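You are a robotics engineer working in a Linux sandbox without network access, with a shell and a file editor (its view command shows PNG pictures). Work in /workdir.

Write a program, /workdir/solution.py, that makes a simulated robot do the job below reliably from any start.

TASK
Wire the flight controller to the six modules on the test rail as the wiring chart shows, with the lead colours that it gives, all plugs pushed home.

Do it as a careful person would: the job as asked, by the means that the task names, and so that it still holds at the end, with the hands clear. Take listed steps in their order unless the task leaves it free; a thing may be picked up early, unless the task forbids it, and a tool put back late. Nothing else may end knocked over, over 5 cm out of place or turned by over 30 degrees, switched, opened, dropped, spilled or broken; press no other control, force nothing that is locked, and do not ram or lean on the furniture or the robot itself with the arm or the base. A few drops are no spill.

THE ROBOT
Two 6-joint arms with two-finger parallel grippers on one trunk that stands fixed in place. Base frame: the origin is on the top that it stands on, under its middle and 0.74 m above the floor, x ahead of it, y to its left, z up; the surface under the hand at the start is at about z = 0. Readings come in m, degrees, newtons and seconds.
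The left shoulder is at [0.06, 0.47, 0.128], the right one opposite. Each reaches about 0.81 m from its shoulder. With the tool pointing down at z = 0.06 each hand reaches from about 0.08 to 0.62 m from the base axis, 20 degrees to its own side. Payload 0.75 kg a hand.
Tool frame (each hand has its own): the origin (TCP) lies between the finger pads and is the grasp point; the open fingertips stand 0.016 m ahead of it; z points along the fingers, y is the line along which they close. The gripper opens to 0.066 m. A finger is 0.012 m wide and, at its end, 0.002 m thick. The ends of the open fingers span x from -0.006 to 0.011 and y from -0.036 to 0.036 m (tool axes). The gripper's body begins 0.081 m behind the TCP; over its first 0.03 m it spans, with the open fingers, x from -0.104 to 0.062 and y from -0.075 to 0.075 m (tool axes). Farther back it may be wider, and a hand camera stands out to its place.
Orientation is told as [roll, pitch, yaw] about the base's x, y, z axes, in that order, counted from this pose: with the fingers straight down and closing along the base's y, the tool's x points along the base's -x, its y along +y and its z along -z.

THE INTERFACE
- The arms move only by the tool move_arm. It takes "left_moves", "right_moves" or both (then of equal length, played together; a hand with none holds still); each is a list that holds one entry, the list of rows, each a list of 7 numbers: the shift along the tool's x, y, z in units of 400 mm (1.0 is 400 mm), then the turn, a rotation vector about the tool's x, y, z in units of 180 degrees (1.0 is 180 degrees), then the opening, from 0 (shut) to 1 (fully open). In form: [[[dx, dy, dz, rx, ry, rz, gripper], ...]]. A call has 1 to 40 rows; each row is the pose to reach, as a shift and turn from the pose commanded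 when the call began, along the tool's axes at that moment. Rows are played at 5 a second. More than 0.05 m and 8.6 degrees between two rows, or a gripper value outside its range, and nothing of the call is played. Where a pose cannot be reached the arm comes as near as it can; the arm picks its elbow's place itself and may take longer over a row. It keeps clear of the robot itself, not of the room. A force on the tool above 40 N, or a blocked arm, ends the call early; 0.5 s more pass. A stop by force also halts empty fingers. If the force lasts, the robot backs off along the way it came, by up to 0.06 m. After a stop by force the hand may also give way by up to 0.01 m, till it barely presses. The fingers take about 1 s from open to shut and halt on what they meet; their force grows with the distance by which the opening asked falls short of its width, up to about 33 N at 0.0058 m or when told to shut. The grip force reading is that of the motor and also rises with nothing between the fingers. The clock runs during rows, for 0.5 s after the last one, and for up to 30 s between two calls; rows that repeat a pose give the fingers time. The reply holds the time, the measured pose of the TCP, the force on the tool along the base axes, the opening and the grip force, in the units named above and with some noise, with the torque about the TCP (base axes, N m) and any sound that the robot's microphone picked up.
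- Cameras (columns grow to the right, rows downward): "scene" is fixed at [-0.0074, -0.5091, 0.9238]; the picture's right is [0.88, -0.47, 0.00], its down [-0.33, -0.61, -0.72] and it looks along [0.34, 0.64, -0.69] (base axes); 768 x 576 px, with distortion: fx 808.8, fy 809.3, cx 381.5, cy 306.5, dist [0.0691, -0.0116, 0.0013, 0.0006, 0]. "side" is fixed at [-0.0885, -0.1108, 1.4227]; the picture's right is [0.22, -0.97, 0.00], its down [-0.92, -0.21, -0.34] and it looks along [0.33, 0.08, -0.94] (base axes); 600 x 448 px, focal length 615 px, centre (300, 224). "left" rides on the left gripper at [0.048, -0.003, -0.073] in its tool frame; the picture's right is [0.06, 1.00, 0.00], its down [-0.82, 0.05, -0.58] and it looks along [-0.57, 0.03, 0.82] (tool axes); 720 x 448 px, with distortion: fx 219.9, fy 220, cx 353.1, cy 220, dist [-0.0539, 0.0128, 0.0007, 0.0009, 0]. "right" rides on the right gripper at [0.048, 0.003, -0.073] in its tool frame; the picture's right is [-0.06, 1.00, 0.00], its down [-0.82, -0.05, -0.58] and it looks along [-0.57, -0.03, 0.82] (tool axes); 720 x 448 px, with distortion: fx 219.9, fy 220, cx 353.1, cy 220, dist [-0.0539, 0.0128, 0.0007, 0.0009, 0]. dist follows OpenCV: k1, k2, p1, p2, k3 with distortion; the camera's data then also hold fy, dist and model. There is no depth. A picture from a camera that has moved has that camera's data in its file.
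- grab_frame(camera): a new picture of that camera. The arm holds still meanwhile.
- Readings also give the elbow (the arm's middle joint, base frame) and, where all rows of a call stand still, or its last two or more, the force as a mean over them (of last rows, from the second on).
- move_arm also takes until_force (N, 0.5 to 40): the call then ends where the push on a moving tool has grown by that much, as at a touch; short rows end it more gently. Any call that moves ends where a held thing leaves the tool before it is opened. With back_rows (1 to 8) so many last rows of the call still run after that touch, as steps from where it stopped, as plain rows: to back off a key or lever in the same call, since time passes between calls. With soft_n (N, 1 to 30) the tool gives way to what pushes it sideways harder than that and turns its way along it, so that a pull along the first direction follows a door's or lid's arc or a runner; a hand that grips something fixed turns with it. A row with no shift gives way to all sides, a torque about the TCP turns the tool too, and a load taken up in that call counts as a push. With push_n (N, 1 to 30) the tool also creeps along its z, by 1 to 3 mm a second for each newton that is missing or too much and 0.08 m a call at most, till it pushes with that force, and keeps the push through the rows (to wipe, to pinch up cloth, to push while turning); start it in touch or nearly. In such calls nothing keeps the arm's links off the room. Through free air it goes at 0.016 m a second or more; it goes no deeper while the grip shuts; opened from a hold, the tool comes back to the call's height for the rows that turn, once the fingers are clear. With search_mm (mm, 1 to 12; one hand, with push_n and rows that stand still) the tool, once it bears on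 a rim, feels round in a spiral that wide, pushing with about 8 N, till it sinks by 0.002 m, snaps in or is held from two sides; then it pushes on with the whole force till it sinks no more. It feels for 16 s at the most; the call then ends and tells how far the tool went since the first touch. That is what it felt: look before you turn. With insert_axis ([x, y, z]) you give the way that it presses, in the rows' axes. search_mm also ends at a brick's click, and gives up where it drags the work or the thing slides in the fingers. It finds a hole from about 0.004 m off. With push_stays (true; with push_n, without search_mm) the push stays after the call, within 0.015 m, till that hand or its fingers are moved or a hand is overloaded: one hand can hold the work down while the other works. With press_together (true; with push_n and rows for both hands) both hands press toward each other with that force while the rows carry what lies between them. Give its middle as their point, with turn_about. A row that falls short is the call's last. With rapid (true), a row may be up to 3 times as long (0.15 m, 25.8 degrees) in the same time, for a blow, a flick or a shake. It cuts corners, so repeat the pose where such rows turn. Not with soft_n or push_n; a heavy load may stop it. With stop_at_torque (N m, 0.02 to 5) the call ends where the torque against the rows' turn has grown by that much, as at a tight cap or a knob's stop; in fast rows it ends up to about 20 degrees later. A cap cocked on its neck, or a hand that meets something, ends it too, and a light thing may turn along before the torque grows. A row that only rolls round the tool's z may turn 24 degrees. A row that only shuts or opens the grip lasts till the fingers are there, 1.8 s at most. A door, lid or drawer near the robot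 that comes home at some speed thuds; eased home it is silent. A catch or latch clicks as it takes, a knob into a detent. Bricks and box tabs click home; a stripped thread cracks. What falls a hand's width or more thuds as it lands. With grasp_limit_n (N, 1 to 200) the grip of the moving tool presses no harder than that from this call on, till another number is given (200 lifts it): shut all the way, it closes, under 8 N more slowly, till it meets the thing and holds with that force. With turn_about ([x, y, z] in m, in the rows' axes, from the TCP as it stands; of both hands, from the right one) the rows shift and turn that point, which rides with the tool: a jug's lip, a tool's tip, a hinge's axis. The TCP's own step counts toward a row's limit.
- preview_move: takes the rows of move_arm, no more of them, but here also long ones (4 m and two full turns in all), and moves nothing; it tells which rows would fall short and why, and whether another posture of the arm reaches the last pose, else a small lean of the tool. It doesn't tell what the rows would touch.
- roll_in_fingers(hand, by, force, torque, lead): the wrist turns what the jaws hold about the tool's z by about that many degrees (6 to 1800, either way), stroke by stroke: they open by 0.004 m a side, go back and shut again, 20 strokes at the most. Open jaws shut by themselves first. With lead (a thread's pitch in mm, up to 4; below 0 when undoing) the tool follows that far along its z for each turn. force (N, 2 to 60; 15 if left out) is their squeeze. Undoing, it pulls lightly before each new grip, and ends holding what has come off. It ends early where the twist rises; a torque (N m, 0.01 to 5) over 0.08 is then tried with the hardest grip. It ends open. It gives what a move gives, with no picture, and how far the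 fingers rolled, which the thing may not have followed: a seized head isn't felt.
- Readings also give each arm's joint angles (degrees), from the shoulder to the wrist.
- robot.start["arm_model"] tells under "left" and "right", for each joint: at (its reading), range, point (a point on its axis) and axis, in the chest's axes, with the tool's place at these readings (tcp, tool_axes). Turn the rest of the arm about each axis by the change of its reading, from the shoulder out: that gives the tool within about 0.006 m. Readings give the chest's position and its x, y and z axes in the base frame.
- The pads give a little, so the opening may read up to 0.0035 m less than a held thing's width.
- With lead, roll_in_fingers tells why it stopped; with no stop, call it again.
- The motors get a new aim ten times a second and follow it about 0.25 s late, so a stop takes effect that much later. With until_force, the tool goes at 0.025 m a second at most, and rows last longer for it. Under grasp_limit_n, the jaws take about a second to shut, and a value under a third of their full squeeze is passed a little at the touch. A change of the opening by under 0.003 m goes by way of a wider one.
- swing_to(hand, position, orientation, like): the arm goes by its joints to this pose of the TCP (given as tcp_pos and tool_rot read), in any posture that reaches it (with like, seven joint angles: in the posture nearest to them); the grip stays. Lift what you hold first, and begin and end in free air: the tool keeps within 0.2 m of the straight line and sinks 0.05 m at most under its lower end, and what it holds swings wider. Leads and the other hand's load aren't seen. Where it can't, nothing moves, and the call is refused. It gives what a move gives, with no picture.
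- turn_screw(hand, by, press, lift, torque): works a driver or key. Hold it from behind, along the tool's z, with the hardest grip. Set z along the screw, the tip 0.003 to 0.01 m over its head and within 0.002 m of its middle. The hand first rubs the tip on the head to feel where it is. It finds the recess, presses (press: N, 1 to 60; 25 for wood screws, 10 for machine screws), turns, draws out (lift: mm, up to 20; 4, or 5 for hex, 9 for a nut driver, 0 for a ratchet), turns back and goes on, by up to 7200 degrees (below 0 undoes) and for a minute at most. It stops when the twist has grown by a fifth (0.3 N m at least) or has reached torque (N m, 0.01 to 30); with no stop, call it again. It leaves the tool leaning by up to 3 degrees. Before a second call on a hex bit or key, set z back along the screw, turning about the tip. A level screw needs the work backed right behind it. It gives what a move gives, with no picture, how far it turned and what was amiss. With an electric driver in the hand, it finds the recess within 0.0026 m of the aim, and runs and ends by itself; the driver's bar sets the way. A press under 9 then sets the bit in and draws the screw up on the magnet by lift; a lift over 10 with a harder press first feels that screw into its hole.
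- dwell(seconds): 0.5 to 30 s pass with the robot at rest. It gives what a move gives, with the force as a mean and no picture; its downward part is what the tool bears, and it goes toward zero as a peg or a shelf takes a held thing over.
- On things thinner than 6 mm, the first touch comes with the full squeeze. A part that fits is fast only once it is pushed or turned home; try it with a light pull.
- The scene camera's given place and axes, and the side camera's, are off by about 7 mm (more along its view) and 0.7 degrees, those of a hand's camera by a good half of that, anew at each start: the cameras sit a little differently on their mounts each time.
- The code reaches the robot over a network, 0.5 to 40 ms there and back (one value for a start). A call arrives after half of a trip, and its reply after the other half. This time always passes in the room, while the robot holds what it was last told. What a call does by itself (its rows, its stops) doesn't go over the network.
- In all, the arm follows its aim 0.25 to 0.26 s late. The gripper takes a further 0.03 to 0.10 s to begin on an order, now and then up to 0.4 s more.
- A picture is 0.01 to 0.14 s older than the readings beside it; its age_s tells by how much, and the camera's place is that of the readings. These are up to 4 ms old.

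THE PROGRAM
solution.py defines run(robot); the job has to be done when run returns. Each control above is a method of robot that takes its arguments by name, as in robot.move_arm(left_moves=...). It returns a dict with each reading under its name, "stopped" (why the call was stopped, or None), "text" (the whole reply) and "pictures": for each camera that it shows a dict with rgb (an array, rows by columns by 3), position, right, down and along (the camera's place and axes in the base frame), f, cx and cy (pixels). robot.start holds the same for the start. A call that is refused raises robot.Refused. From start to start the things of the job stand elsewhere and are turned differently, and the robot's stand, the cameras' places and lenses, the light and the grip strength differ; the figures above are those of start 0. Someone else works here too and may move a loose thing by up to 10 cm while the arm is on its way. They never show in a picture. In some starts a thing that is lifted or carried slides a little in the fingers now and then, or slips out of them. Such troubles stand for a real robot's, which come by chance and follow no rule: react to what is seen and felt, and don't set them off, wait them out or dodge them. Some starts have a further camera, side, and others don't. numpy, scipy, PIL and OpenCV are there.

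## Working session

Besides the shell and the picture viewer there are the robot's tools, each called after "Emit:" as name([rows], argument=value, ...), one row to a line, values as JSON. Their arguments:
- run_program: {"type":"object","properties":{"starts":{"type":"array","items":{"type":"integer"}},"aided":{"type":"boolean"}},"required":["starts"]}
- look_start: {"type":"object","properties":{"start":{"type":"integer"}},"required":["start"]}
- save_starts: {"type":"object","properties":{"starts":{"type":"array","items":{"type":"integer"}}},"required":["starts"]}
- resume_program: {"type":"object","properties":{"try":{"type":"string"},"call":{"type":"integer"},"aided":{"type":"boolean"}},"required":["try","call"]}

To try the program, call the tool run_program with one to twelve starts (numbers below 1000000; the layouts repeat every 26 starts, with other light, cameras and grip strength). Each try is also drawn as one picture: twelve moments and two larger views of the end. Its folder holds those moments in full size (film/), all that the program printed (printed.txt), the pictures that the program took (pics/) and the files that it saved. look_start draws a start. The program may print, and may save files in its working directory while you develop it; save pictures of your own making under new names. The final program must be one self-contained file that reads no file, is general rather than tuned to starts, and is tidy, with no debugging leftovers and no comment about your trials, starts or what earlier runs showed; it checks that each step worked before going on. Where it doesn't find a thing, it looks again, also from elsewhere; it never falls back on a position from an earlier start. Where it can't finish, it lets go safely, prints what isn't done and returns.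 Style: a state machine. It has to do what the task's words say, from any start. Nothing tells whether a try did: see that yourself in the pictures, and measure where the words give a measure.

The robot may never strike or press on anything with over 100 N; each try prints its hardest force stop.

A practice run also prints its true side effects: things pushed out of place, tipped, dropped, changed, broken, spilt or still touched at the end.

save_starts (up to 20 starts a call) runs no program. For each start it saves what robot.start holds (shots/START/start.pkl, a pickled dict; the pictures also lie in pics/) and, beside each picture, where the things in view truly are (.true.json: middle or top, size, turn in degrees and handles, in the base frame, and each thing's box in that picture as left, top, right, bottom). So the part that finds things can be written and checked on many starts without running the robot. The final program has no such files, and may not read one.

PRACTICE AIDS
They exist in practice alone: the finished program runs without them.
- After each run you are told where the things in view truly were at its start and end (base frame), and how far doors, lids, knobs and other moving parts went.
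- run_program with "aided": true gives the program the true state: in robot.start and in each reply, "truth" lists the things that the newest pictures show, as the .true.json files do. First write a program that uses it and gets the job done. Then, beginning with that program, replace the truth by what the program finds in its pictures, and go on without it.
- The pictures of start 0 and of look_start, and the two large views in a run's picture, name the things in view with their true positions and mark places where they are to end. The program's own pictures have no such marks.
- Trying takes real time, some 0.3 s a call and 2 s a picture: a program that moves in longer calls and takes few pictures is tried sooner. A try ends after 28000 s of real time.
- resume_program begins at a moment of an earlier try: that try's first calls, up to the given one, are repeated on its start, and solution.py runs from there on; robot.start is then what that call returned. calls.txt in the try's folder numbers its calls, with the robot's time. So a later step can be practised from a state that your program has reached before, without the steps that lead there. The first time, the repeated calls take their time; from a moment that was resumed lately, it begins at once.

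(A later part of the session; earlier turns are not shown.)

```bash
cd /workdir && cat src/40_calibrate.py src/50_rail.py src/55_colour.py src/60_plugs.py
```

```text
# --------------------------------------------------------------------------- self-calibration

def features_of(picture):
    if picture.features is None:
        mask = cv2.erode((picture.clear > 0).astype(np.uint8), np.ones((11, 11)))
        sift = cv2.SIFT_create(contrastThreshold=0.02, enable_precise_upscale=True)
        keys, words = sift.detectAndCompute(cv2.cvtColor(picture.rgb, cv2.COLOR_RGB2GRAY), mask)
        small = [k for k, key in enumerate(keys) if key.size < 9]
        picture.features = (np.array([keys[k].pt for k in small]), words[small]) if len(small) > 2 else ([], [])
    return picture.features


def feature_tracks(pictures, poses):
    """Features seen in three pictures or more: for each sighting its picture, its track and its pixel."""
    found = [features_of(picture) for picture in pictures]
    first = np.cumsum([0] + [len(pixels) for pixels, _ in found])
    usable = [i for i, (pixels, _) in enumerate(found) if len(pixels)]
    rays = {i: pictures[i].rays(found[i][0]) @ poses[i][:3, :3].T for i in usable}
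    links = [(0, 0)]
    for i, j in itertools.combinations(usable, 2):
        for best, second in cv2.BFMatcher().knnMatch(found[i][1], found[j][1], 2):
            if best.distance < 0.72 * second.distance:
                normal = np.cross(poses[j][:3, 3] - poses[i][:3, 3], rays[i][best.queryIdx])
                if abs(normal @ rays[j][best.trainIdx]) < 0.06 * np.linalg.norm(normal):
                    links.append((first[i] + best.queryIdx, first[j] + best.trainIdx))
    graph = coo_matrix((np.ones(len(links)), np.array(links).T), shape=(first[-1] + 1,) * 2)
    track = connected_components(graph, directed=False)[1][:-1]
    shot = np.repeat(np.arange(len(pictures)), np.diff(first))
    counts = np.zeros((len(track) + 1, len(pictures)), int)
    np.add.at(counts, (track, shot), 1)
    keep = ((counts.sum(1) >= 3) & (counts.max(1) == 1))[track]
    pixels = np.concatenate([np.reshape(pixels, (-1, 2)) for pixels, _ in found])
    return shot[keep], np.unique(track[keep], return_inverse=True)[1], pixels[keep]


def summed(index, values):
    total = np.zeros((index.max() + 1,) + values.shape[1:])
    np.add.at(total, index, values)
    return total


def calibrate(arm):
    """Bundle adjustment of the survey pictures: finds the joints' offsets and how the camera sits on the hand.

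    Leaves the points that it found in arm.room (base frame). False if the pictures don't bear it out."""
    pictures, errors = arm.survey, arm.errors.copy()

    def poses_with(values):
        return np.array([picture.pose_with(values) for picture in pictures])

    def misses(poses, points):
        seen = np.einsum("nji,nj->ni", poses[shot, :3, :3], points[track] - poses[shot, :3, 3])
        return pictures[0].pixels(seen) - pixels

    poses = poses_with(errors)
    shot, track, pixels = feature_tracks(pictures, poses)
    if len(shot) < 150:
        return False
    rays = np.einsum("nij,nj->ni", poses[shot, :3, :3], pictures[0].rays(pixels))
    across = np.eye(3) - rays[:, :, None] * rays[:, None, :]
    points = np.linalg.solve(summed(track, across) + 1e-9 * np.eye(3), summed(track, across @ poses[shot, :3, 3:]))[..., 0]
    far = np.linalg.norm(points[track] - poses[shot, :3, 3], axis=1)
    wild = summed(track, (np.linalg.norm(misses(poses, points), axis=1) > 18) | (far > 0.8) | (far < 0.03)) > 0
    keep = ~wild[track]
    if keep.sum() < 150:
        return False
    shot, track, pixels, points = shot[keep], (np.cumsum(~wild) - 1)[track[keep]], pixels[keep], points[~wild]

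    for step in range(18):
        miss = misses(poses, points)
        weight = 4 / (1 + (miss ** 2).sum(1) / max(0.3, 5 * 0.75 ** step) ** 2)
        by_error = np.stack([misses(poses_with(errors + d), points) - miss for d in 1e-6 * np.eye(12)], -1) / 1e-6
        by_point = np.stack([misses(poses, points + d) - miss for d in 1e-6 * np.eye(3)], -1) / 1e-6
        weighted = (by_point * weight[:, None, None]).transpose(0, 2, 1)
        own = np.linalg.inv(summed(track, weighted @ by_point) + 10 * np.eye(3))
        mixed, pull = summed(track, weighted @ by_error), summed(track, weighted @ miss[..., None])
        normal = (np.einsum("n,nai,naj->ij", weight, by_error, by_error) + np.diag(ERROR_SPREAD ** -2.0)
                  - np.einsum("pai,paj->ij", mixed, own @ mixed))
        slope = (np.einsum("n,nai,na->i", weight, by_error, miss) + errors / ERROR_SPREAD ** 2
                 - np.einsum("pai,pa->i", mixed, (own @ pull)[..., 0]))
        change = -np.linalg.solve(normal, slope)
        errors, points = errors + change, points - (own @ (pull + mixed @ change[:, None]))[..., 0]
        poses = poses_with(errors)

    miss = np.linalg.norm(misses(poses, points), axis=1)
    trace("note", f"calibrate {arm.name} {len(pictures)} pics {len(miss)} obs med {np.median(miss):.3f} dq {np.degrees(errors[:9]).round(2)} {(errors[9:]*1000).round(1)}")  #dev
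    if np.median(miss) > 0.6:
        return False
    arm.errors, arm.room = errors, points[summed(track, miss > 1) == 0]
    for picture in pictures:
        picture.refresh()
    return True


# --------------------------------------------------------------------------- the rail

def on_rail(points, margin=0.0):
    return (points[..., 0] > -margin) & (points[..., 0] < RAIL_DEPTH + margin) & (np.abs(points[..., 1]) < RAIL_END + margin)


def paleness(picture):
    return picture.rgb.min(2).astype(np.float32)


def socket_pattern(size, margin):
    """A socket's dark mouth in its pale rim, at so many metres a pixel."""
    half = np.ceil((SOCKET_RIM / 2 + margin) / size).astype(int)
    y, z = np.meshgrid(*[np.abs(np.arange(-n, n + 1)) * size for n in half])

    def inside(extent):
        return np.clip((extent[0] / 2 - y) / size + 0.5, 0, 1) * np.clip((extent[1] / 2 - z) / size + 0.5, 0, 1)

    pattern = 0.25 + 0.75 * inside(SOCKET_RIM) - 0.85 * inside(SOCKET_MOUTH)
    return cv2.GaussianBlur(pattern.astype(np.float32), (0, 0), 0.0005 / size, borderType=cv2.BORDER_REPLICATE)


def spot_controller(picture):
    """The best match to the controller's row of numbered sockets: its score, and the rail's frame in the arm's."""
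    size, best = 0.001, (0.0, None)
    face = np.full((31, 175), 0.25, np.float32)
    socket = socket_pattern(size, 0.001)
    rows, columns = np.array(socket.shape) // 2
    for number, y in enumerate(PORT_Y, 1):
        column = int(round(87 - y / size))
        face[23 - rows:24 + rows, column - columns:column + columns + 1] = socket
        digit = np.zeros((31 * 4, 175 * 4), np.uint8)
        cv2.putText(digit, str(number), (4 * column - 20, 58), cv2.FONT_HERSHEY_SIMPLEX, 2.0, 255, 7)
        face += cv2.resize(digit, face.shape[::-1], interpolation=cv2.INTER_AREA) / np.float32(255)
    face = cv2.GaussianBlur(face, (0, 0), 0.8)
    pale, (x0, y0, _) = paleness(picture), picture.pose[:3, 3]
    for yaw in (-9, -6, -3, 0, 3, 6, 9):
        for ahead in np.arange(0.06, 0.34, 0.005):
            frame = pose(euler(0, 0, yaw), (x0, y0, 0)) @ pose(place=(ahead, 0, 0))
            points = apply(frame, grid((0, 0.25, SOCKET_Z + 0.043), (0, -size, 0), (0, 0, -size), 500, 71))
            scores = cv2.matchTemplate(picture.sample(pale, points), face, cv2.TM_CCOEFF_NORMED)
            _, score, _, (column, row) = cv2.minMaxLoc(scores)
            if score > best[0]:
                best = score, pose(frame[:3, :3], points[row + 23, column + 87] - [0, 0, SOCKET_Z])
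    return best


def sight_socket(picture, centre, reach):
    """Where a socket shows on the rail's face, within reach of a point: (point, score), or None."""
    size = 0.0004
    pattern = socket_pattern(size, 0.0002)
    rows, columns = np.array(pattern.shape) + 2 * int(reach / size + 1)
    points = grid(np.asarray(centre) + [0, columns // 2 * size, rows // 2 * size], (0, -size, 0), (0, 0, -size), columns, rows)
    scores = cv2.matchTemplate(picture.sample(paleness(picture), points), pattern, cv2.TM_CCOEFF_NORMED)
    hidden = (picture.sample(picture.clear, points) < 0.99).astype(np.float32)
    scores[cv2.matchTemplate(hidden, np.ones_like(pattern), cv2.TM_CCORR) > 0.5] = -1
    _, score, _, (column, row) = cv2.minMaxLoc(scores)
    around = scores[max(row - 1, 0):row + 2, max(column - 1, 0):column + 2]
    if score < 0.5 or around.shape != (3, 3) or around.min() == -1:
        return None
    offset = [0, -vertex(*around[1]) * size, -vertex(*around[:, 1]) * size]
    return points[row + pattern.shape[0] // 2, column + pattern.shape[1] // 2] + offset, score


def set_frame(arm, frame):
    arm.frame = frame
    for picture in arm.survey:
        picture.refresh()


def fit_rail(arm):
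    """Move the arm's frame till the sockets in its survey pictures lie where the rail has them. True if they do."""
    foot = arm.points[0] * [1, 1, 0]
    for reach in (0.008, 0.005, 0.003, 0.002):
        eyes, marks, sockets = [], [], []
        for picture in arm.survey:
            eye = picture.pose[:3, 3]
            for y in SOCKET_Y:
                socket = np.array([0, y, SOCKET_Z])
                far = np.linalg.norm(socket - eye)
                sighting = -eye[0] / far ** 2 > 2.6 and sight_socket(picture, socket, reach)
                if sighting:
                    eyes.append(eye), marks.append(sighting[0]), sockets.append(socket)
        if len(marks) < 8:
            return False
        eyes, marks, sockets = np.array(eyes), np.array(marks), np.array(sockets)

        def misses(step):
            change = nudged(np.eye(4), step)
            start, ray = apply(change, eyes), (marks - eyes) @ change[:3, :3].T
            on_face = start - ray * start[:, :1] / ray[:, :1]
            miss = (on_face - sockets)[:, 1:] * -start[:, :1] / (ray ** 2).sum(1)[:, None]
            return np.r_[miss.ravel() / 0.002, apply(change @ arm.frame, foot)[2] / 0.001]

        fit = least_squares(misses, np.zeros(6), loss="cauchy", f_scale=reach / 0.002, x_scale=0.001)
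        set_frame(arm, nudged(np.eye(4), fit.x) @ arm.frame)
    good = np.hypot(*fit.fun[:-1].reshape(-1, 2).T) < 2
    trace("note", f"rail {arm.name} {len(good)} sightings {good.sum()} good rms {fit.fun[:-1].reshape(-1, 2)[good].std(0).round(2)} frame {difference(inverse(arm.frame), np.eye(4)).round(4)}")  #dev
    return good.sum() >= max(8, 0.6 * len(good)) and len(set(sockets[good, 1])) >= 3


# --------------------------------------------------------------------------- colours

def ramp(value, low, high):
    return np.clip((value - low) / (high - low), 0, 1)


def tint(rgb):
    """Colour without brightness as a complex number: 0 for grey, its angle the hue."""
    rgb = np.asarray(rgb, np.float32) + 2
    red, green, blue = np.moveaxis(rgb / rgb.sum(-1, keepdims=True), -1, 0)
    return (red - (green + blue) / 2) + 1j * np.float32(0.866) * (green - blue)


def shades(picture):
    """For each pixel, how surely it shows each paint, something white or of metal, or something black."""
    if picture.layers is None:
        rgb = picture.rgb / picture.arm.white
        smooth = cv2.GaussianBlur(rgb, (0, 0), 0.5)
        colour, light = tint(smooth), smooth.mean(2)
        mat = picture.arm.mat
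        is_mat = (np.abs(colour - mat) < 0.45 * abs(mat)) * picture.clear
        coarse = [cv2.resize(layer, None, fx=1 / 8, fy=1 / 8, interpolation=cv2.INTER_AREA) for layer in (light * is_mat, is_mat)]
        near, weight = [cv2.GaussianBlur(layer, (0, 0), 1.5) + 0.02 * cv2.GaussianBlur(layer, (0, 0), 10) for layer in coarse]
        light = light / cv2.resize((near + 1e-3) / (weight + 1e-5), light.shape[::-1])
        layers = {}
        for name, (paint, spread) in PAINTS.items():
            share = (colour - 0.6 * mat) / (tint(paint) - 0.6 * mat)
            stray = np.abs(np.degrees(np.angle(share))) / spread
            layers[name] = ramp(np.abs(share), 0.25, 0.7) * ramp(stray, 1.3, 0.7) * ramp(light, 0.15, 0.3)
        grey = ramp((colour / mat).real, 0.9, 0.3)
        layers["white"] = ramp(light + 0.45 * grey, 1.25, 1.85) * ramp(np.abs(colour), 0.16, 0.09)
        layers["black"] = ramp(light, 0.75, 0.4) * ramp(np.abs(colour), 0.3, 0.15)
        picture.layers = {name: layer.astype(np.float32) for name, layer in layers.items()}
    return picture.layers


def learn_colours(arm):
    """The camera's colour cast from the brightest grey things behind the rail, and the tint of the bench."""
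    behind = grid((0.06, 0.25, 0.0), (0, -0.005, 0), (0.003, 0, 0.005), 100, 50)
    bench = grid((-0.02, 0.25, 0.0), (0, -0.005, 0), (-0.005, 0, 0), 100, 50)
    seen = [np.concatenate([picture.sample(picture.rgb, points)[picture.sample(picture.clear, points) > 0.99]
                            for picture in arm.survey]).astype(np.float32) for points in (behind, bench)]
    grey = seen[0][(np.abs(tint(seen[0])) < 0.1) & (seen[0].min(1) > 110) & (seen[0].max(1) < 250)]
    white = np.median(grey / grey.mean(1, keepdims=True), 0) if len(grey) else np.ones(3)
    arm.white = white.astype(np.float32)
    arm.mat = tint(np.median(seen[1], 0) / arm.white)
    trace("note", "colours", arm.white, arm.mat)  #dev


# --------------------------------------------------------------------------- plugs

def block(start, end, width, height, bevel):
    """Corners of a bevelled block that lies along x."""
    signs = np.array(list(itertools.product((-1, 1), repeat=3)))
    half = np.array([end - start, width, height]) / 2
    return np.concatenate([signs * (half - bevel * (1 - axis)) for axis in np.eye(3)]) + [(start + end) / 2, 0, 0]


def cone(start, end, first, last):
    angles = np.arange(10) * np.pi / 5
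    return np.array([(x, r * np.cos(a), r * np.sin(a)) for x, r in ((start, first), (end, last)) for a in angles])


PARTS = {"shell": block(0.009, TIP, 0.0102, 0.0053, 0.0004), "body": block(-0.010, 0.010, 0.014, 0.010, 0.0009),
         "boot": cone(-0.010, -TIP, 0.0029, 0.002), "stub": cone(-TIP, -0.024, 0.00175, 0.00175)}


class Outline:
    """The outline of one part of a plug in a picture."""

    def __init__(self, picture, plug, part):
        points = PARTS[part]
        pixels = picture.project(apply(plug, points))
        order = cv2.convexHull(pixels.astype(np.float32), returnPoints=False)[:, 0]
        self.part, self.points, self.pixels = part, points[order], pixels[order]
        along = np.roll(self.pixels, -1, 0) - self.pixels
        self.lengths = np.maximum(np.linalg.norm(along, axis=1), 1e-9)
        self.outward = along[:, ::-1] * [1, -1] / self.lengths[:, None]

    def depth(self, pixels):
        """How far pixels lie within it."""
        return ((self.pixels * self.outward).sum(1) - pixels @ self.outward.T).min(-1)

    def marks(self, spacing):
        """Points of the plug, spread evenly along the outline, with the way out at each."""
        ends = np.cumsum(self.lengths)
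        way = np.arange(spacing / 2, ends[-1], spacing)
        side = np.searchsorted(ends, way)
        share = ((ends[side] - way) / self.lengths[side])[:, None]
        return self.points[side] * share + np.roll(self.points, -1, 0)[side] * (1 - share), self.outward[side]


def outlines(picture, plug):
    """The outlines of a plug's parts, the farthest part first. A shell that is in the rail has none."""
    eye = apply(inverse(plug), picture.pose[:3, 3])[0]
    order = sorted(PARTS, key=lambda part: -max(PARTS[part][:, 0].min() - eye, eye - PARTS[part][:, 0].max()))
    sunk = on_rail(apply(plug, (TIP - 0.003, 0, 0)))
    return [Outline(picture, plug, part) for part in order if not (sunk and part == "shell")]


def shade_of(part, colour):
    return {"shell": "white", "boot": "black"}.get(part, colour)


def plug_edges(picture, colour, plug, reach):
    """Where the plug's outline truly shows, within reach pixels: points, ways out, pixels found, weights."""
    shapes, found = outlines(picture, plug), []
    steps = np.arange(-reach - 2, reach + 2.1, 0.5)
    for rank, shape in enumerate(shapes):
        points, outward = shape.marks(max(1.5, shape.lengths.sum() / 60))
        pixels = picture.project(apply(plug, points))
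        keep = np.ones(len(points), bool)
        if shape.part == "stub":
            keep = points[:, 0] > PARTS["stub"][:, 0].max() - 1e-5
        for other_rank, other in enumerate(shapes):
            alike = shade_of(other.part, colour) == shade_of(shape.part, colour)
            if other_rank > rank or (alike and other is not shape):
                keep &= other.depth(pixels + outward) < 0
        if not keep.any():
            continue
        points, outward = points[keep], outward[keep]
        lines = pixels[keep][:, None] + steps[:, None] * outward[:, None]
        shade = read_at(shades(picture)[shade_of(shape.part, colour)], lines)
        rgb = cv2.GaussianBlur(read_at(picture.rgb, lines).astype(np.float32), (5, 1), 1.0)
        slope = np.linalg.norm(rgb[:, 5:-3] - rgb[:, 3:-5], axis=2)
        drop = np.clip(shade[:, 1:-7] - shade[:, 7:-1], 0, 1)
        score = drop * slope / (1 + (steps[4:-4] / reach) ** 2)
        rows, best = np.arange(len(score)), np.clip(score.argmax(1), 1, score.shape[1] - 2)
        for _ in range(2):
            best = np.clip(best + slope[rows[:, None], best[:, None] + [-1, 0, 1]].argmax(1) - 1, 1, score.shape[1] - 2)
        offset = steps[4 + best] + 0.5 * np.array([vertex(*slope[k, b - 1:b + 2]) for k, b in enumerate(best)])
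        edge = pixels[keep] + offset[:, None] * outward
        weight = (ramp(drop[rows, best], 0.2, 0.7) * ramp(slope[rows, best], 4, 25)
                  * (read_at(picture.clear_inside, edge) > 0.99) * (0.5 if shape.part == "boot" else 1))
        found.append((points, outward, edge, weight))
    return [np.concatenate(column) for column in zip(*found)] if found else None


def agreement(picture, colour, plug):
    """Up to 1: whether body, shell and boot show where they should, and the paint ends there. None if out of sight."""
    shapes, layers = outlines(picture, plug), shades(picture)
    pixels = np.concatenate([shape.pixels for shape in shapes])
    low, high = pixels.min(0), pixels.max(0)
    size = np.linalg.norm(high - low)
    margin = 0.15 * size
    pixels = np.stack(np.meshgrid(*np.linspace(low - margin, high + margin, 44).T), -1).reshape(-1, 2)
    clear = read_at(picture.clear_inside, pixels) > 0.99
    depths = np.array([shape.depth(pixels) for shape in shapes])
    shown, weights = [], []
    for rank, shape in enumerate(shapes):
        inside = (depths[rank] > 0.01 * size) & (depths[rank + 1:] < -0.01 * size).all(0)
        if shape.part == "body":
            body = depths[rank]
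            if (inside & clear).sum() < 0.6 * max(inside.sum(), 1):
                return None
        if shape.part != "stub" and (inside & clear).sum() >= 3:
            shown.append(read_at(layers[shade_of(shape.part, colour)], pixels[inside & clear]).mean())
            weights.append({"body": 0.55, "shell": 0.3, "boot": 0.15}[shape.part])
    rim = clear & (body > -0.09 * size) & (depths.max(0) < -0.02 * size - 0.5)
    spill = read_at(layers[colour], pixels[rim]).mean() if rim.any() else 0
    return float(np.average(shown, weights=weights) - 0.7 * spill) if shown else None


def fit_plug(pictures, colour, start, spread, reaches=(0.004, 0.002, 0.001, 0.001)):
    """The pose near start that explains the pictures best, and its agreement with them.

    spread tells how far it may be off along and about the plug's own axes."""
    step, spread = np.zeros(6), np.asarray(spread)

    def plug(values):
        return start @ nudged(np.eye(4), values * spread)

    for reach in reaches:
        views = []
        for picture in pictures:
            scale = picture.focal[0] / np.linalg.norm((picture.pose - plug(step))[:3, 3])
            pixels = max(2, round(reach * scale))
            edges = picture.shows(plug(step)[:3, 3]) and plug_edges(picture, colour, plug(step), pixels)
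            if edges:
                views.append((picture, 0.25 * pixels, *edges))
        if not views:
            return start, 0.0
        tolerance = np.concatenate([np.full(len(view[2]), view[1]) for view in views])
        weight = np.concatenate([view[5] for view in views])

        def misses(values):
            trial = plug(values)
            return np.concatenate([((picture.project(apply(trial, points)) - edge) * outward).sum(1)
                                   for picture, _, points, outward, edge, _ in views])

        miss = misses(step)
        slopes = np.stack([misses(step + d) - miss for d in 1e-3 * np.eye(6)], 1) / 1e-3
        change = np.zeros(6)
        for slack in (3, 1.5, 1, 1):
            trust = weight / (1 + ((miss + slopes @ change) / (slack * tolerance)) ** 2) / (2 * tolerance) ** 2
            change = -np.linalg.solve((slopes.T * trust) @ slopes + np.eye(6), (slopes.T * trust) @ miss + step)
        step = step + change
    scores = [agreement(view[0], colour, plug(step)) for view in views]
    return plug(step), float(np.mean([score for score in scores if score is not None] or [0]))


def heading_of(plug):
    return bearing(plug[:2, 0])


def upright(plug):
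    """A plug is the same either way up: its pose with z upward."""
    return plug if plug[2, 2] >= 0 else plug @ pose(euler(180, 0, 0))


def roll_of(plug):
    return np.degrees(np.arctan2(upright(plug)[2, 1], upright(plug)[2, 2]))


def boot_of(plug):
    return apply(plug, (-TIP, 0, 0))


def seated(socket, gap=0.0):
    """The pose of a plug that is home in a socket, or so far short of that."""
    return pose(place=(-BODY_HALF[0] - gap, SOCKET_Y[socket], SOCKET_Z))
```

```bash
cd /workdir && cat src/62_cables.py src/65_chart.py src/70_survey.py src/75_grasps.py
```

```text
# --------------------------------------------------------------------------- the leads on the bench

class Plan:
    """The bench from above, put together from pictures: a layer for each lead's colour and one for black."""

    def __init__(self, pictures, middle, reach):
        self.pictures, self.corner = pictures, np.add(middle[:2], reach)
        rows, columns = (np.asarray(reach) / (2 * PLAN_STEP)).astype(int)
        points = grid((*(self.corner - 1.5 * PLAN_STEP), PLAN_Z), (0, -4 * PLAN_STEP, 0), (-4 * PLAN_STEP, 0, 0), columns, rows)

        def fine(layer):
            return cv2.resize(layer.astype(np.float32), None, fx=4, fy=4)

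        names, total = (*LEADS, "black"), 1e-30
        layers = np.zeros((len(names), 4 * rows, 4 * columns), np.float32)
        for picture in pictures:
            where = fine(picture.project(points))
            weight = (read_at(picture.clear, where) > 0.99) * fine(sharpness(picture, points) ** 12)
            total = total + weight
            for layer, name in zip(layers, names):
                layer += weight * read_at(shades(picture)[name], where)
        self.layers = dict(zip(names, layers / total * fine(~on_rail(points, 0.008))))

    def at(self, layer, points):
        return read_at(layer, ((self.corner - np.asarray(points)[..., :2]) / PLAN_STEP)[..., ::-1])

    def best_views(self, point):
        clear = [picture for picture in self.pictures
                 if picture.shows(point) and picture.sample(picture.clear, point[None]) > 0.99]
        return sorted(clear, key=lambda picture: -sharpness(picture, point))[:2]

    def plugs(self, colour, taken=(), front=np.inf):
        """The plugs of a colour that lie before x = front, but for those at the taken places; the surest first."""
        paint = cv2.GaussianBlur(self.layers[colour], (0, 0), 0.0045 / PLAN_STEP)
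        peaks = (paint > 0.5) & (paint >= cv2.dilate(paint, np.ones((13, 13))))
        places = (self.corner - PLAN_STEP * np.argwhere(peaks))[np.argsort(-paint[peaks])]
        probes = [(colour, 0.45, [(x, y, 0) for x in (-0.007, 0, 0.007) for y in (-0.004, 0.004)]),
                  ("white", 0.3, [(x, y, 0) for x in (0.013, 0.016) for y in (-0.003, 0.003)]),
                  ("black", 0.25, [(x, 0, 0) for x in (-0.0135, -0.016)]),
                  (colour, 0.15, [(x, 0, 0) for x in (-0.025, -0.030)]),
                  (colour, -0.4, [(x, y, 0) for x in (-0.008, 0.008) for y in (-0.013, 0.013)] + [(0.03, 0, 0)])]
        trials = np.array([pose(euler(0, 0, yaw)) @ pose(place=(x, y, 0))
                           for yaw in range(0, 360, 10) for x in (-0.008, -0.004, 0, 0.004) for y in (-0.007, -0.003, 0, 0.003, 0.007)])
        starts = []
        for place in places[places[:, 0] < front][:40]:
            place = np.r_[place, BODY_HALF[2]]
            scores = sum(weight * self.at(self.layers[name], (trials[:, :3, :3] @ np.transpose(spots)).transpose(0, 2, 1)
                                          + trials[:, None, :3, 3] + place).mean(1) for name, weight, spots in probes)
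            for _ in range(2):
                best = scores.argmax()
                starts.append((scores[best], shifted(trials[best], place)))
                scores[np.linalg.norm(trials[:, :3, 3] - trials[best, :3, 3], axis=1) < 0.012] = 0
        found, taken = [], list(taken)
        for likeness, start in sorted(starts, key=lambda item: -item[0])[:8]:
            if likeness > 0.45 and all(np.linalg.norm(start[:3, 3] - place) > 0.009 for place in taken):
                views = self.best_views(start[:3, 3])
                plug, score = fit_plug(views, colour, start, LYING_SPREAD)
                if 0.3 < score < 0.8:
                    plug, score = fit_plug(views, colour, plug, LOOSE_SPREAD)
                if score > 0.55 and all(np.linalg.norm(plug[:3, 3] - place) > 0.009 for place in taken):
                    found.append((score, upright(plug))), taken.append(plug[:3, 3])
        trace("note", "plugs", colour, *[f"{show(plug)} {score:.2f};" for score, plug in found])  #dev
        return [plug for _, plug in sorted(found, key=lambda item: -item[0])]

    def follow(self, colour, plug):
        """The likeliest course of the cable from a plug on, a point for each step, and how plainly it shows."""
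        layer = cv2.GaussianBlur(self.layers[colour], (0, 0), 0.001 / PLAN_STEP)
        turns = np.radians([-40, -25, -14, -6, 0, 6, 14, 25, 40])
        courses, headings, scores = np.array([[boot_of(plug)[:2]]]), np.radians([heading_of(plug) + 180]), np.zeros(1)
        for _ in range(round(CABLE_LENGTH / CABLE_STEP)):
            angles = headings[:, None] + turns
            steps = CABLE_STEP * np.stack([np.cos(angles), np.sin(angles)], -1)
            ends = courses[:, -1, None] + steps
            gain = sum(np.minimum(self.at(layer, ends - share * steps), 0.7) for share in (0, 0.5)) / 1.4
            totals = (scores[:, None] + gain - 0.8 * turns ** 2).ravel()
            order = np.argsort(-totals)
            cells = np.c_[ends.reshape(-1, 2) / 0.0015, angles.ravel() / 0.15].round().astype(int) @ [1000003, 1009, 1]
            best = order[np.sort(np.unique(cells[order], return_index=True)[1])[:150]]
            courses = np.concatenate([courses[best // len(turns)], ends.reshape(-1, 1, 2)[best]], 1)
            headings, scores = angles.ravel()[best], totals[best]
        return courses[0], scores[0] / len(courses[0])


def sharpness(picture, points):
    """How finely a picture shows the bench at these points; 1 from 0.25 m straight above."""
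    return picture.pose[2, 3] / ((points - picture.pose[:3, 3]) ** 2).sum(-1) / 4


def plug_points(plug):
    return apply(plug, [(x, y, 0) for x in (-0.009, -0.003, 0.003, 0.009, 0.015) for y in (-0.005, 0, 0.005)])[:, :2]


def distances(these, those):
    """For each of these points the distance to the nearest of those."""
    return cdist(these[..., :2], those[..., :2]).min(1, initial=1.0)


class Lead:
    """What a plan tells of one lead. Its course runs from its first end, which is a loose one if any is in sight."""

    def __init__(self, plan, colour, sockets, home, front):
        self.colour, self.sockets = colour, sorted(sockets, key=lambda socket: -SOCKET_Y[socket])
        self.open = [socket for socket in self.sockets if socket not in home]
        self.plugs = plan.plugs(colour, [seated(socket)[:3, 3] for socket in home], front)[:len(self.open)] if self.open else []
        self.ends = self.plugs + [seated(socket) for socket in sockets if socket in home]
        self.course, self.plainness = np.zeros((0, 2)), 0.0
        for first, end in enumerate(self.ends):
            course, plainness = plan.follow(colour, end)
            if len(self.ends) == 2:
                misses = distances(course[-12:], boot_of(self.ends[1 - first])[None])
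                course, plainness = course[:len(course) - 11 + misses.argmin()], plainness - min(0.4, 6 * misses.min())
            if plainness > self.plainness:
                self.course, self.plainness = course[::-1] if first else course, plainness
        self.points = np.concatenate([self.course, *map(plug_points, self.ends)])
        self.showing = plan.at(plan.layers[colour], self.course) if len(self.course) else []

    def winding(self):
        """Half turns of its cable once both plugs point at the rail: 1 or -1 without a curl, 1 if its first end is the left."""
        first, last = map(heading_of, self.ends)
        angles = np.unwrap(np.r_[first + 180, bearing(np.diff(self.course, axis=0)), last], period=360)
        return round((angles[-1] - angles[0] + first - last) / 180)

    def loop(self):
        """Points around the room that it takes once it is wired."""
        left, right = SOCKET_Y[self.sockets]
        half, y = CABLE_LENGTH / 2 - 0.005, np.linspace(right - 0.012, left + 0.012, 9)
        depth = np.sqrt(max(half ** 2 - (left - right) ** 2 / 4, 0) * np.maximum(1 - ((y - y.mean()) / (half + 0.01)) ** 2, 0))
        return np.c_[np.r_[0, boot_of(seated(0))[0] - depth, 0], np.r_[y[0], y, y[-1]]]


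# --------------------------------------------------------------------------- the chart

def mosaic(pictures, points):
    """The colour at each point of a grid: the median of the pictures that show it, NaN where none does."""
    stack = []
    for picture in pictures:
        clear = picture.sample(cv2.erode(picture.clear, np.ones((7, 7))), points) > 0.99
        stack.append(np.where(clear[..., None], picture.sample(picture.rgb, points) / picture.arm.white, np.inf))
    stack = np.sort(np.array(stack, np.float32), 0)
    count = np.isfinite(stack).sum(0)
    return np.where(count > 0, np.take_along_axis(stack, np.maximum(count[None] - 1, 0) // 2, 0)[0], np.nan)


def chart_plane(points):
    """The leaning board behind the rail: its frame, with x to the right and y down. None if there is none."""
    points = points[(points[:, 0] > RAIL_DEPTH) & (points[:, 0] < 0.35) & (np.abs(points[:, 1]) < RAIL_END) & (points[:, 2] > 0.03)]
    if len(points) < 12:
        return None
    terms = np.c_[np.ones(len(points)), points[:, 1:]]
    picks = np.random.default_rng(0).integers(len(points), size=(300, 3))
    near = max((np.abs(terms @ np.linalg.lstsq(terms[pick], points[pick, 0])[0] - points[:, 0]) < 0.003 for pick in picks), key=sum)
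    if near.sum() < 10:
        return None
    foot, by_y, by_z = np.linalg.lstsq(terms[near], points[near, 0])[0]
    normal, right = np.array([1, -by_y, -by_z]), np.array([-by_y, -1, 0])
    axes = np.array([right, np.cross(normal, right), normal])
    return pose((axes / np.linalg.norm(axes, axis=1)[:, None]).T, (foot, 0, 0))


def usual_colour(patch):
    """The colour that most of a patch has, lettering aside. None if too little of it was seen."""
    colours = patch.reshape(-1, 3)
    colours = colours[np.isfinite(colours[:, 0])]
    if len(colours) < max(10, 0.3 * patch.size / 3):
        return None
    colours = colours[::1 + len(colours) // 400]
    alike = np.linalg.norm(colours[:, None] - colours, axis=2) < 25
    return np.median(colours[alike[alike.sum(1).argmax()]], 0)


def pair_up(these, those):
    """For each of these colours the index of its like among those, or None if one has no like."""
    if any(colour is None for colour in [*these, *those]):
        return None
    looks = []
    for colours in (np.array(these), np.array(those)):
        colour, light = tint(colours), colours.max(1) / colours.max()
        strength = ramp(np.abs(colour), 0.08, 0.2)
        looks.append(np.c_[strength * np.cos(np.angle(colour)), strength * np.sin(np.angle(colour)), (1 - strength) * (light - 0.5)])
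    unlike = np.linalg.norm(looks[0][:, None] - looks[1], axis=2)
    rows, columns = linear_sum_assignment(unlike)
    trace("note", "pair", columns, unlike[rows, columns].round(2))  #dev
    return columns if unlike[rows, columns].max() < 0.5 else None


def read_chart(arm):
    """The wiring as {lead colour: (controller socket, module socket)}, or None if the pictures don't tell it."""
    board = chart_plane(apply(arm.frame, arm.room))
    if board is None:
        return None
    flat = mosaic([picture for picture in arm.survey if picture.pose[2, 3] > 0.2],
                  apply(board, grid((-0.3, -0.4, 0), (0.001, 0, 0), (0, 0.001, 0), 600, 390)))
    colour = tint(np.nan_to_num(flat))
    green = (np.abs(colour) > 0.12) & (np.abs(np.angle(colour / tint(CONTROLLER_PAINT))) < 0.5)
    band = cv2.morphologyEx(green.astype(np.uint8), cv2.MORPH_CLOSE, np.ones((9, 9)))
    boxes = cv2.connectedComponentsWithStats(cv2.morphologyEx(band, cv2.MORPH_OPEN, np.ones((15, 15))))[2][1:]
    boxes = [box for box in boxes if 2.5 * box[2] < box[3] and box[3] > 120 and box[4] > 0.7 * box[2] * box[3]]
    trace("note", "band", boxes)  #dev
    if len(boxes) != 1:
        return None
    left, top, width, height, _ = boxes[0]
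    rows, half = np.round(top + (np.arange(6) + 0.5) * height / 6).astype(int), int(height / 6 * 0.36)
    right = left + width + 8
    painted = np.mean([np.abs(colour[row - half:row + half, right:]) > 0.15 for row in rows], (0, 1)) > 0.3
    start, columns = right + painted.argmax(), right + np.flatnonzero(painted[:painted.argmax() + 3 * half * 3])
    if start < right + 30:
        return None
    stripes = [usual_colour(flat[row - 2:row + 3, right:start - 8]) for row in rows]
    labels = [usual_colour(flat[row - half:row + half, columns]) for row in rows]
    near = [picture for picture in arm.survey if picture.pose[2, 3] < 0.2]
    modules = [usual_colour(mosaic([picture for picture in near if abs(picture.pose[1, 3] - y) < 0.12],
                                   grid((0, y + 0.017, SOCKET_Z + 0.008), (0, -0.001, 0), (0, 0, -0.001), 35, 18))) for y in MODULE_Y]
    leads = pair_up(stripes, [np.array(PAINTS[name][0] if name in PAINTS else (220, 220, 220)) for name in LEADS])
    ends = pair_up(labels, modules)
    if leads is None or ends is None:
        return None
    return {LEADS[lead]: (port, len(PORT_Y) + int(end)) for port, (lead, end) in enumerate(zip(leads, ends))}


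# --------------------------------------------------------------------------- finding the rail

# Views as (x, y, z, tilt, yaw): the first ones in the base frame, high over the bench; the near ones at the rail.
REST = {"left": (0.28, 0.47, 0.22, 0, 0), "right": (0.30, -0.36, 0.22, 0, 0)}
FIRST_VIEWS = {
    "left": [(0.36, 0.40, 0.22, 15, -20), (0.30, 0.32, 0.16, 25, 0), (0.40, 0.30, 0.22, 0, 0), (0.41, 0.17, 0.22, 10, 0),
             (0.38, 0.08, 0.20, 10, 0), (0.41, 0.20, 0.15, 10, 0), (0.30, 0.20, 0.24, 35, 0), (0.24, 0.25, 0.15, 20, 10)],
    "right": [(0.36, -0.20, 0.25, 15, 30), (0.30, -0.10, 0.18, 25, 15), (0.41, -0.10, 0.15, 15, 0),
              (0.33, -0.03, 0.19, 10, -10), (0.38, 0.02, 0.14, 25, 35), (0.32, 0.07, 0.15, 30, 45),
              (0.33, -0.02, 0.22, 35, 35)]}
NEAR_VIEWS = {
    "left": [(-0.10, 0.005, 0.10, 35, 30), (-0.06, -0.115, 0.14, 20, 25), (-0.03, -0.175, 0.075, 25, 0),
             (-0.03, -0.095, 0.075, 25, 0), (-0.03, 0.005, 0.075, 25, 0), (-0.10, 0.085, 0.10, 35, -30),
             (-0.03, 0.105, 0.075, 25, 0), (-0.03, 0.195, 0.075, 25, 0), (-0.04, 0.185, 0.12, 25, -15)],
    "right": [(-0.06, -0.13, 0.09, 25, 30), (-0.04, -0.17, 0.075, 25, 10), (-0.03, -0.215, 0.075, 25, 0),
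              (-0.10, -0.235, 0.09, 35, -25), (-0.03, -0.275, 0.075, 25, 0), (-0.06, -0.30, 0.09, 30, 30)]}


def view_pose(view):
    return hand_pose(view[:3], *view[3:])


def take_views(arm, views):
    for view in views:
        if arm.reaches(view_pose(view)) and arm.move(view_pose(view), rest=1):
            arm.survey.append(arm.look())
        else:  #dev
            trace("note", "view missed", view)  #dev


def find_rail(arm):
    """Look over the bench, calibrate the arm and tie its frame to the rail. True if that worked."""
    set_frame(arm, np.eye(4))
    count = len(arm.survey)
    take_views(arm, FIRST_VIEWS[arm.name])
    if not calibrate(arm):
        return False
    score, rail = max((spot_controller(picture) for picture in arm.survey[max(count, len(arm.survey) - 3):]), key=lambda found: found[0])
    trace("note", "controller", score, rail[:3, 3])  #dev
    if score < 0.55:
        return False
    set_frame(arm, inverse(rail))
    take_views(arm, NEAR_VIEWS[arm.name])
    if not (calibrate(arm) and fit_rail(arm)):
        return False
    learn_colours(arm)
    return True


# --------------------------------------------------------------------------- where a hand fits

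CHART_BOX = (pose(euler(0, 30, 0), (0.07, 0, 0)), (0, -0.21, 0), (0.03, 0.235, 0.32))


def hand_points(opening):
    """Points on the fingers, the camera and the gripper's body, in tool axes."""
    points = [(x, side * (opening / 2 + y), FINGER_END[2] - up)
              for up in (0, 0.005, 0.01, 0.017, 0.025, 0.035, 0.045, 0.056) for side in (1, -1)
              for x in np.linspace(-0.0025 - 0.1 * up, 0.0085 + 0.18 * up, 3) for y in np.linspace(0, 0.002 + 0.57 * up, 3)]
    points += itertools.product((0.035, 0.05, 0.065), (-0.02, 0, 0.02), (-0.062,))
    points += itertools.product((-0.02, 0.02), (-0.075, -0.04, 0.04, 0.075), (-0.05,))
    points += itertools.product((-0.104, -0.06), (-0.035, 0, 0.035), (-0.081, -0.11))
    return np.array(points)


def gap_to(points, frame, low, high):
    """The least distance from some points to a box; below 0 if one lies within it."""
    local = apply(inverse(frame), points)
    beyond = np.maximum(np.subtract(low, local), local - high)
    return float(np.min(np.linalg.norm(np.maximum(beyond, 0), axis=1) + np.minimum(beyond.max(1), 0)))


def has_room(arm, hand, opening, plugs=()):
    """Whether the hand, there and on its way down, stays off the rail, the chart, the robot and these plugs."""
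    points = apply(hand, hand_points(opening))
    points = np.concatenate([points + [0, 0, up] for up in (0, 0.008, 0.016, 0.024)])
    gaps = [gap_to(points, np.eye(4), *box) for box in RAIL_BOXES] + [gap_to(points, *CHART_BOX)]
    gaps += [gap_to(points, plug, (-TIP, -0.007, -0.005), (0.012, 0.007, 0.005)) for plug in plugs]
    gaps += [distances(points, place[None]).min() - radius for place, radius in posts(arm)]
    return min(gaps) > 0


def posts(arm):
    """The robot's trunk and the foot of its arm, as places on the bench with their radii."""
    return (arm.frame[:2, 3], TRUNK_RADIUS), (arm.shoulder[:2], FOOT_RADIUS)


def fingers_at(place, tilt, yaw):
    """The hand's pose with the middle of its fingers' ends at a place."""
    return hand_pose(place, tilt, yaw) @ pose(place=-FINGER_END)


def grasp_on(plug, tilt, floor=0.0013):
    """The hand's pose with its fingers on both sides of a plug's body, their ends at least so far over the bench."""
    place = apply(plug, (-0.002, 0, 0))
    place[2] = max(place[2] - 0.002, floor + 0.0052 * np.sin(np.radians(abs(tilt))))
    return fingers_at(place, tilt, heading_of(plug))


def cable_beside(picture, plug):
    """Whether a cable lies where the fingers would close on a plug."""
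    sides = np.concatenate([grid((-0.0085, side * 0.0095, 0), (0.001, 0, 0), (0, side * 0.001, 0), 14, 7) for side in (1, -1)])
    points = apply(pose(euler(0, 0, heading_of(plug)), (*plug[:2, 3], CABLE_RADIUS)), sides)
    paint = np.max([picture.sample(shades(picture)[colour] * picture.clear, points) for colour in LEADS], 0)
    trace("note", "beside", (paint > 0.5).sum())  #dev
    return (paint > 0.5).sum() > 3


def cable_over(picture, colour, plug):
    """Whether a cable of another colour lies on a plug."""
    top = apply(plug, grid((-0.015, -0.005, BODY_HALF[2]), (0.001, 0, 0), (0, 0.001, 0), 24, 11))
    top = top[np.abs(apply(inverse(plug), top)[..., 1]) < np.interp(apply(inverse(plug), top)[..., 0], (-0.010, -0.009), (0.0012, 0.006))]
    paint = np.max([picture.sample(shades(picture)[other], top) for other in LEADS if other != colour], 0)
    trace("note", "over", (paint > 0.6).mean().round(2))  #dev
    return (paint > 0.6).mean() > 0.08
```

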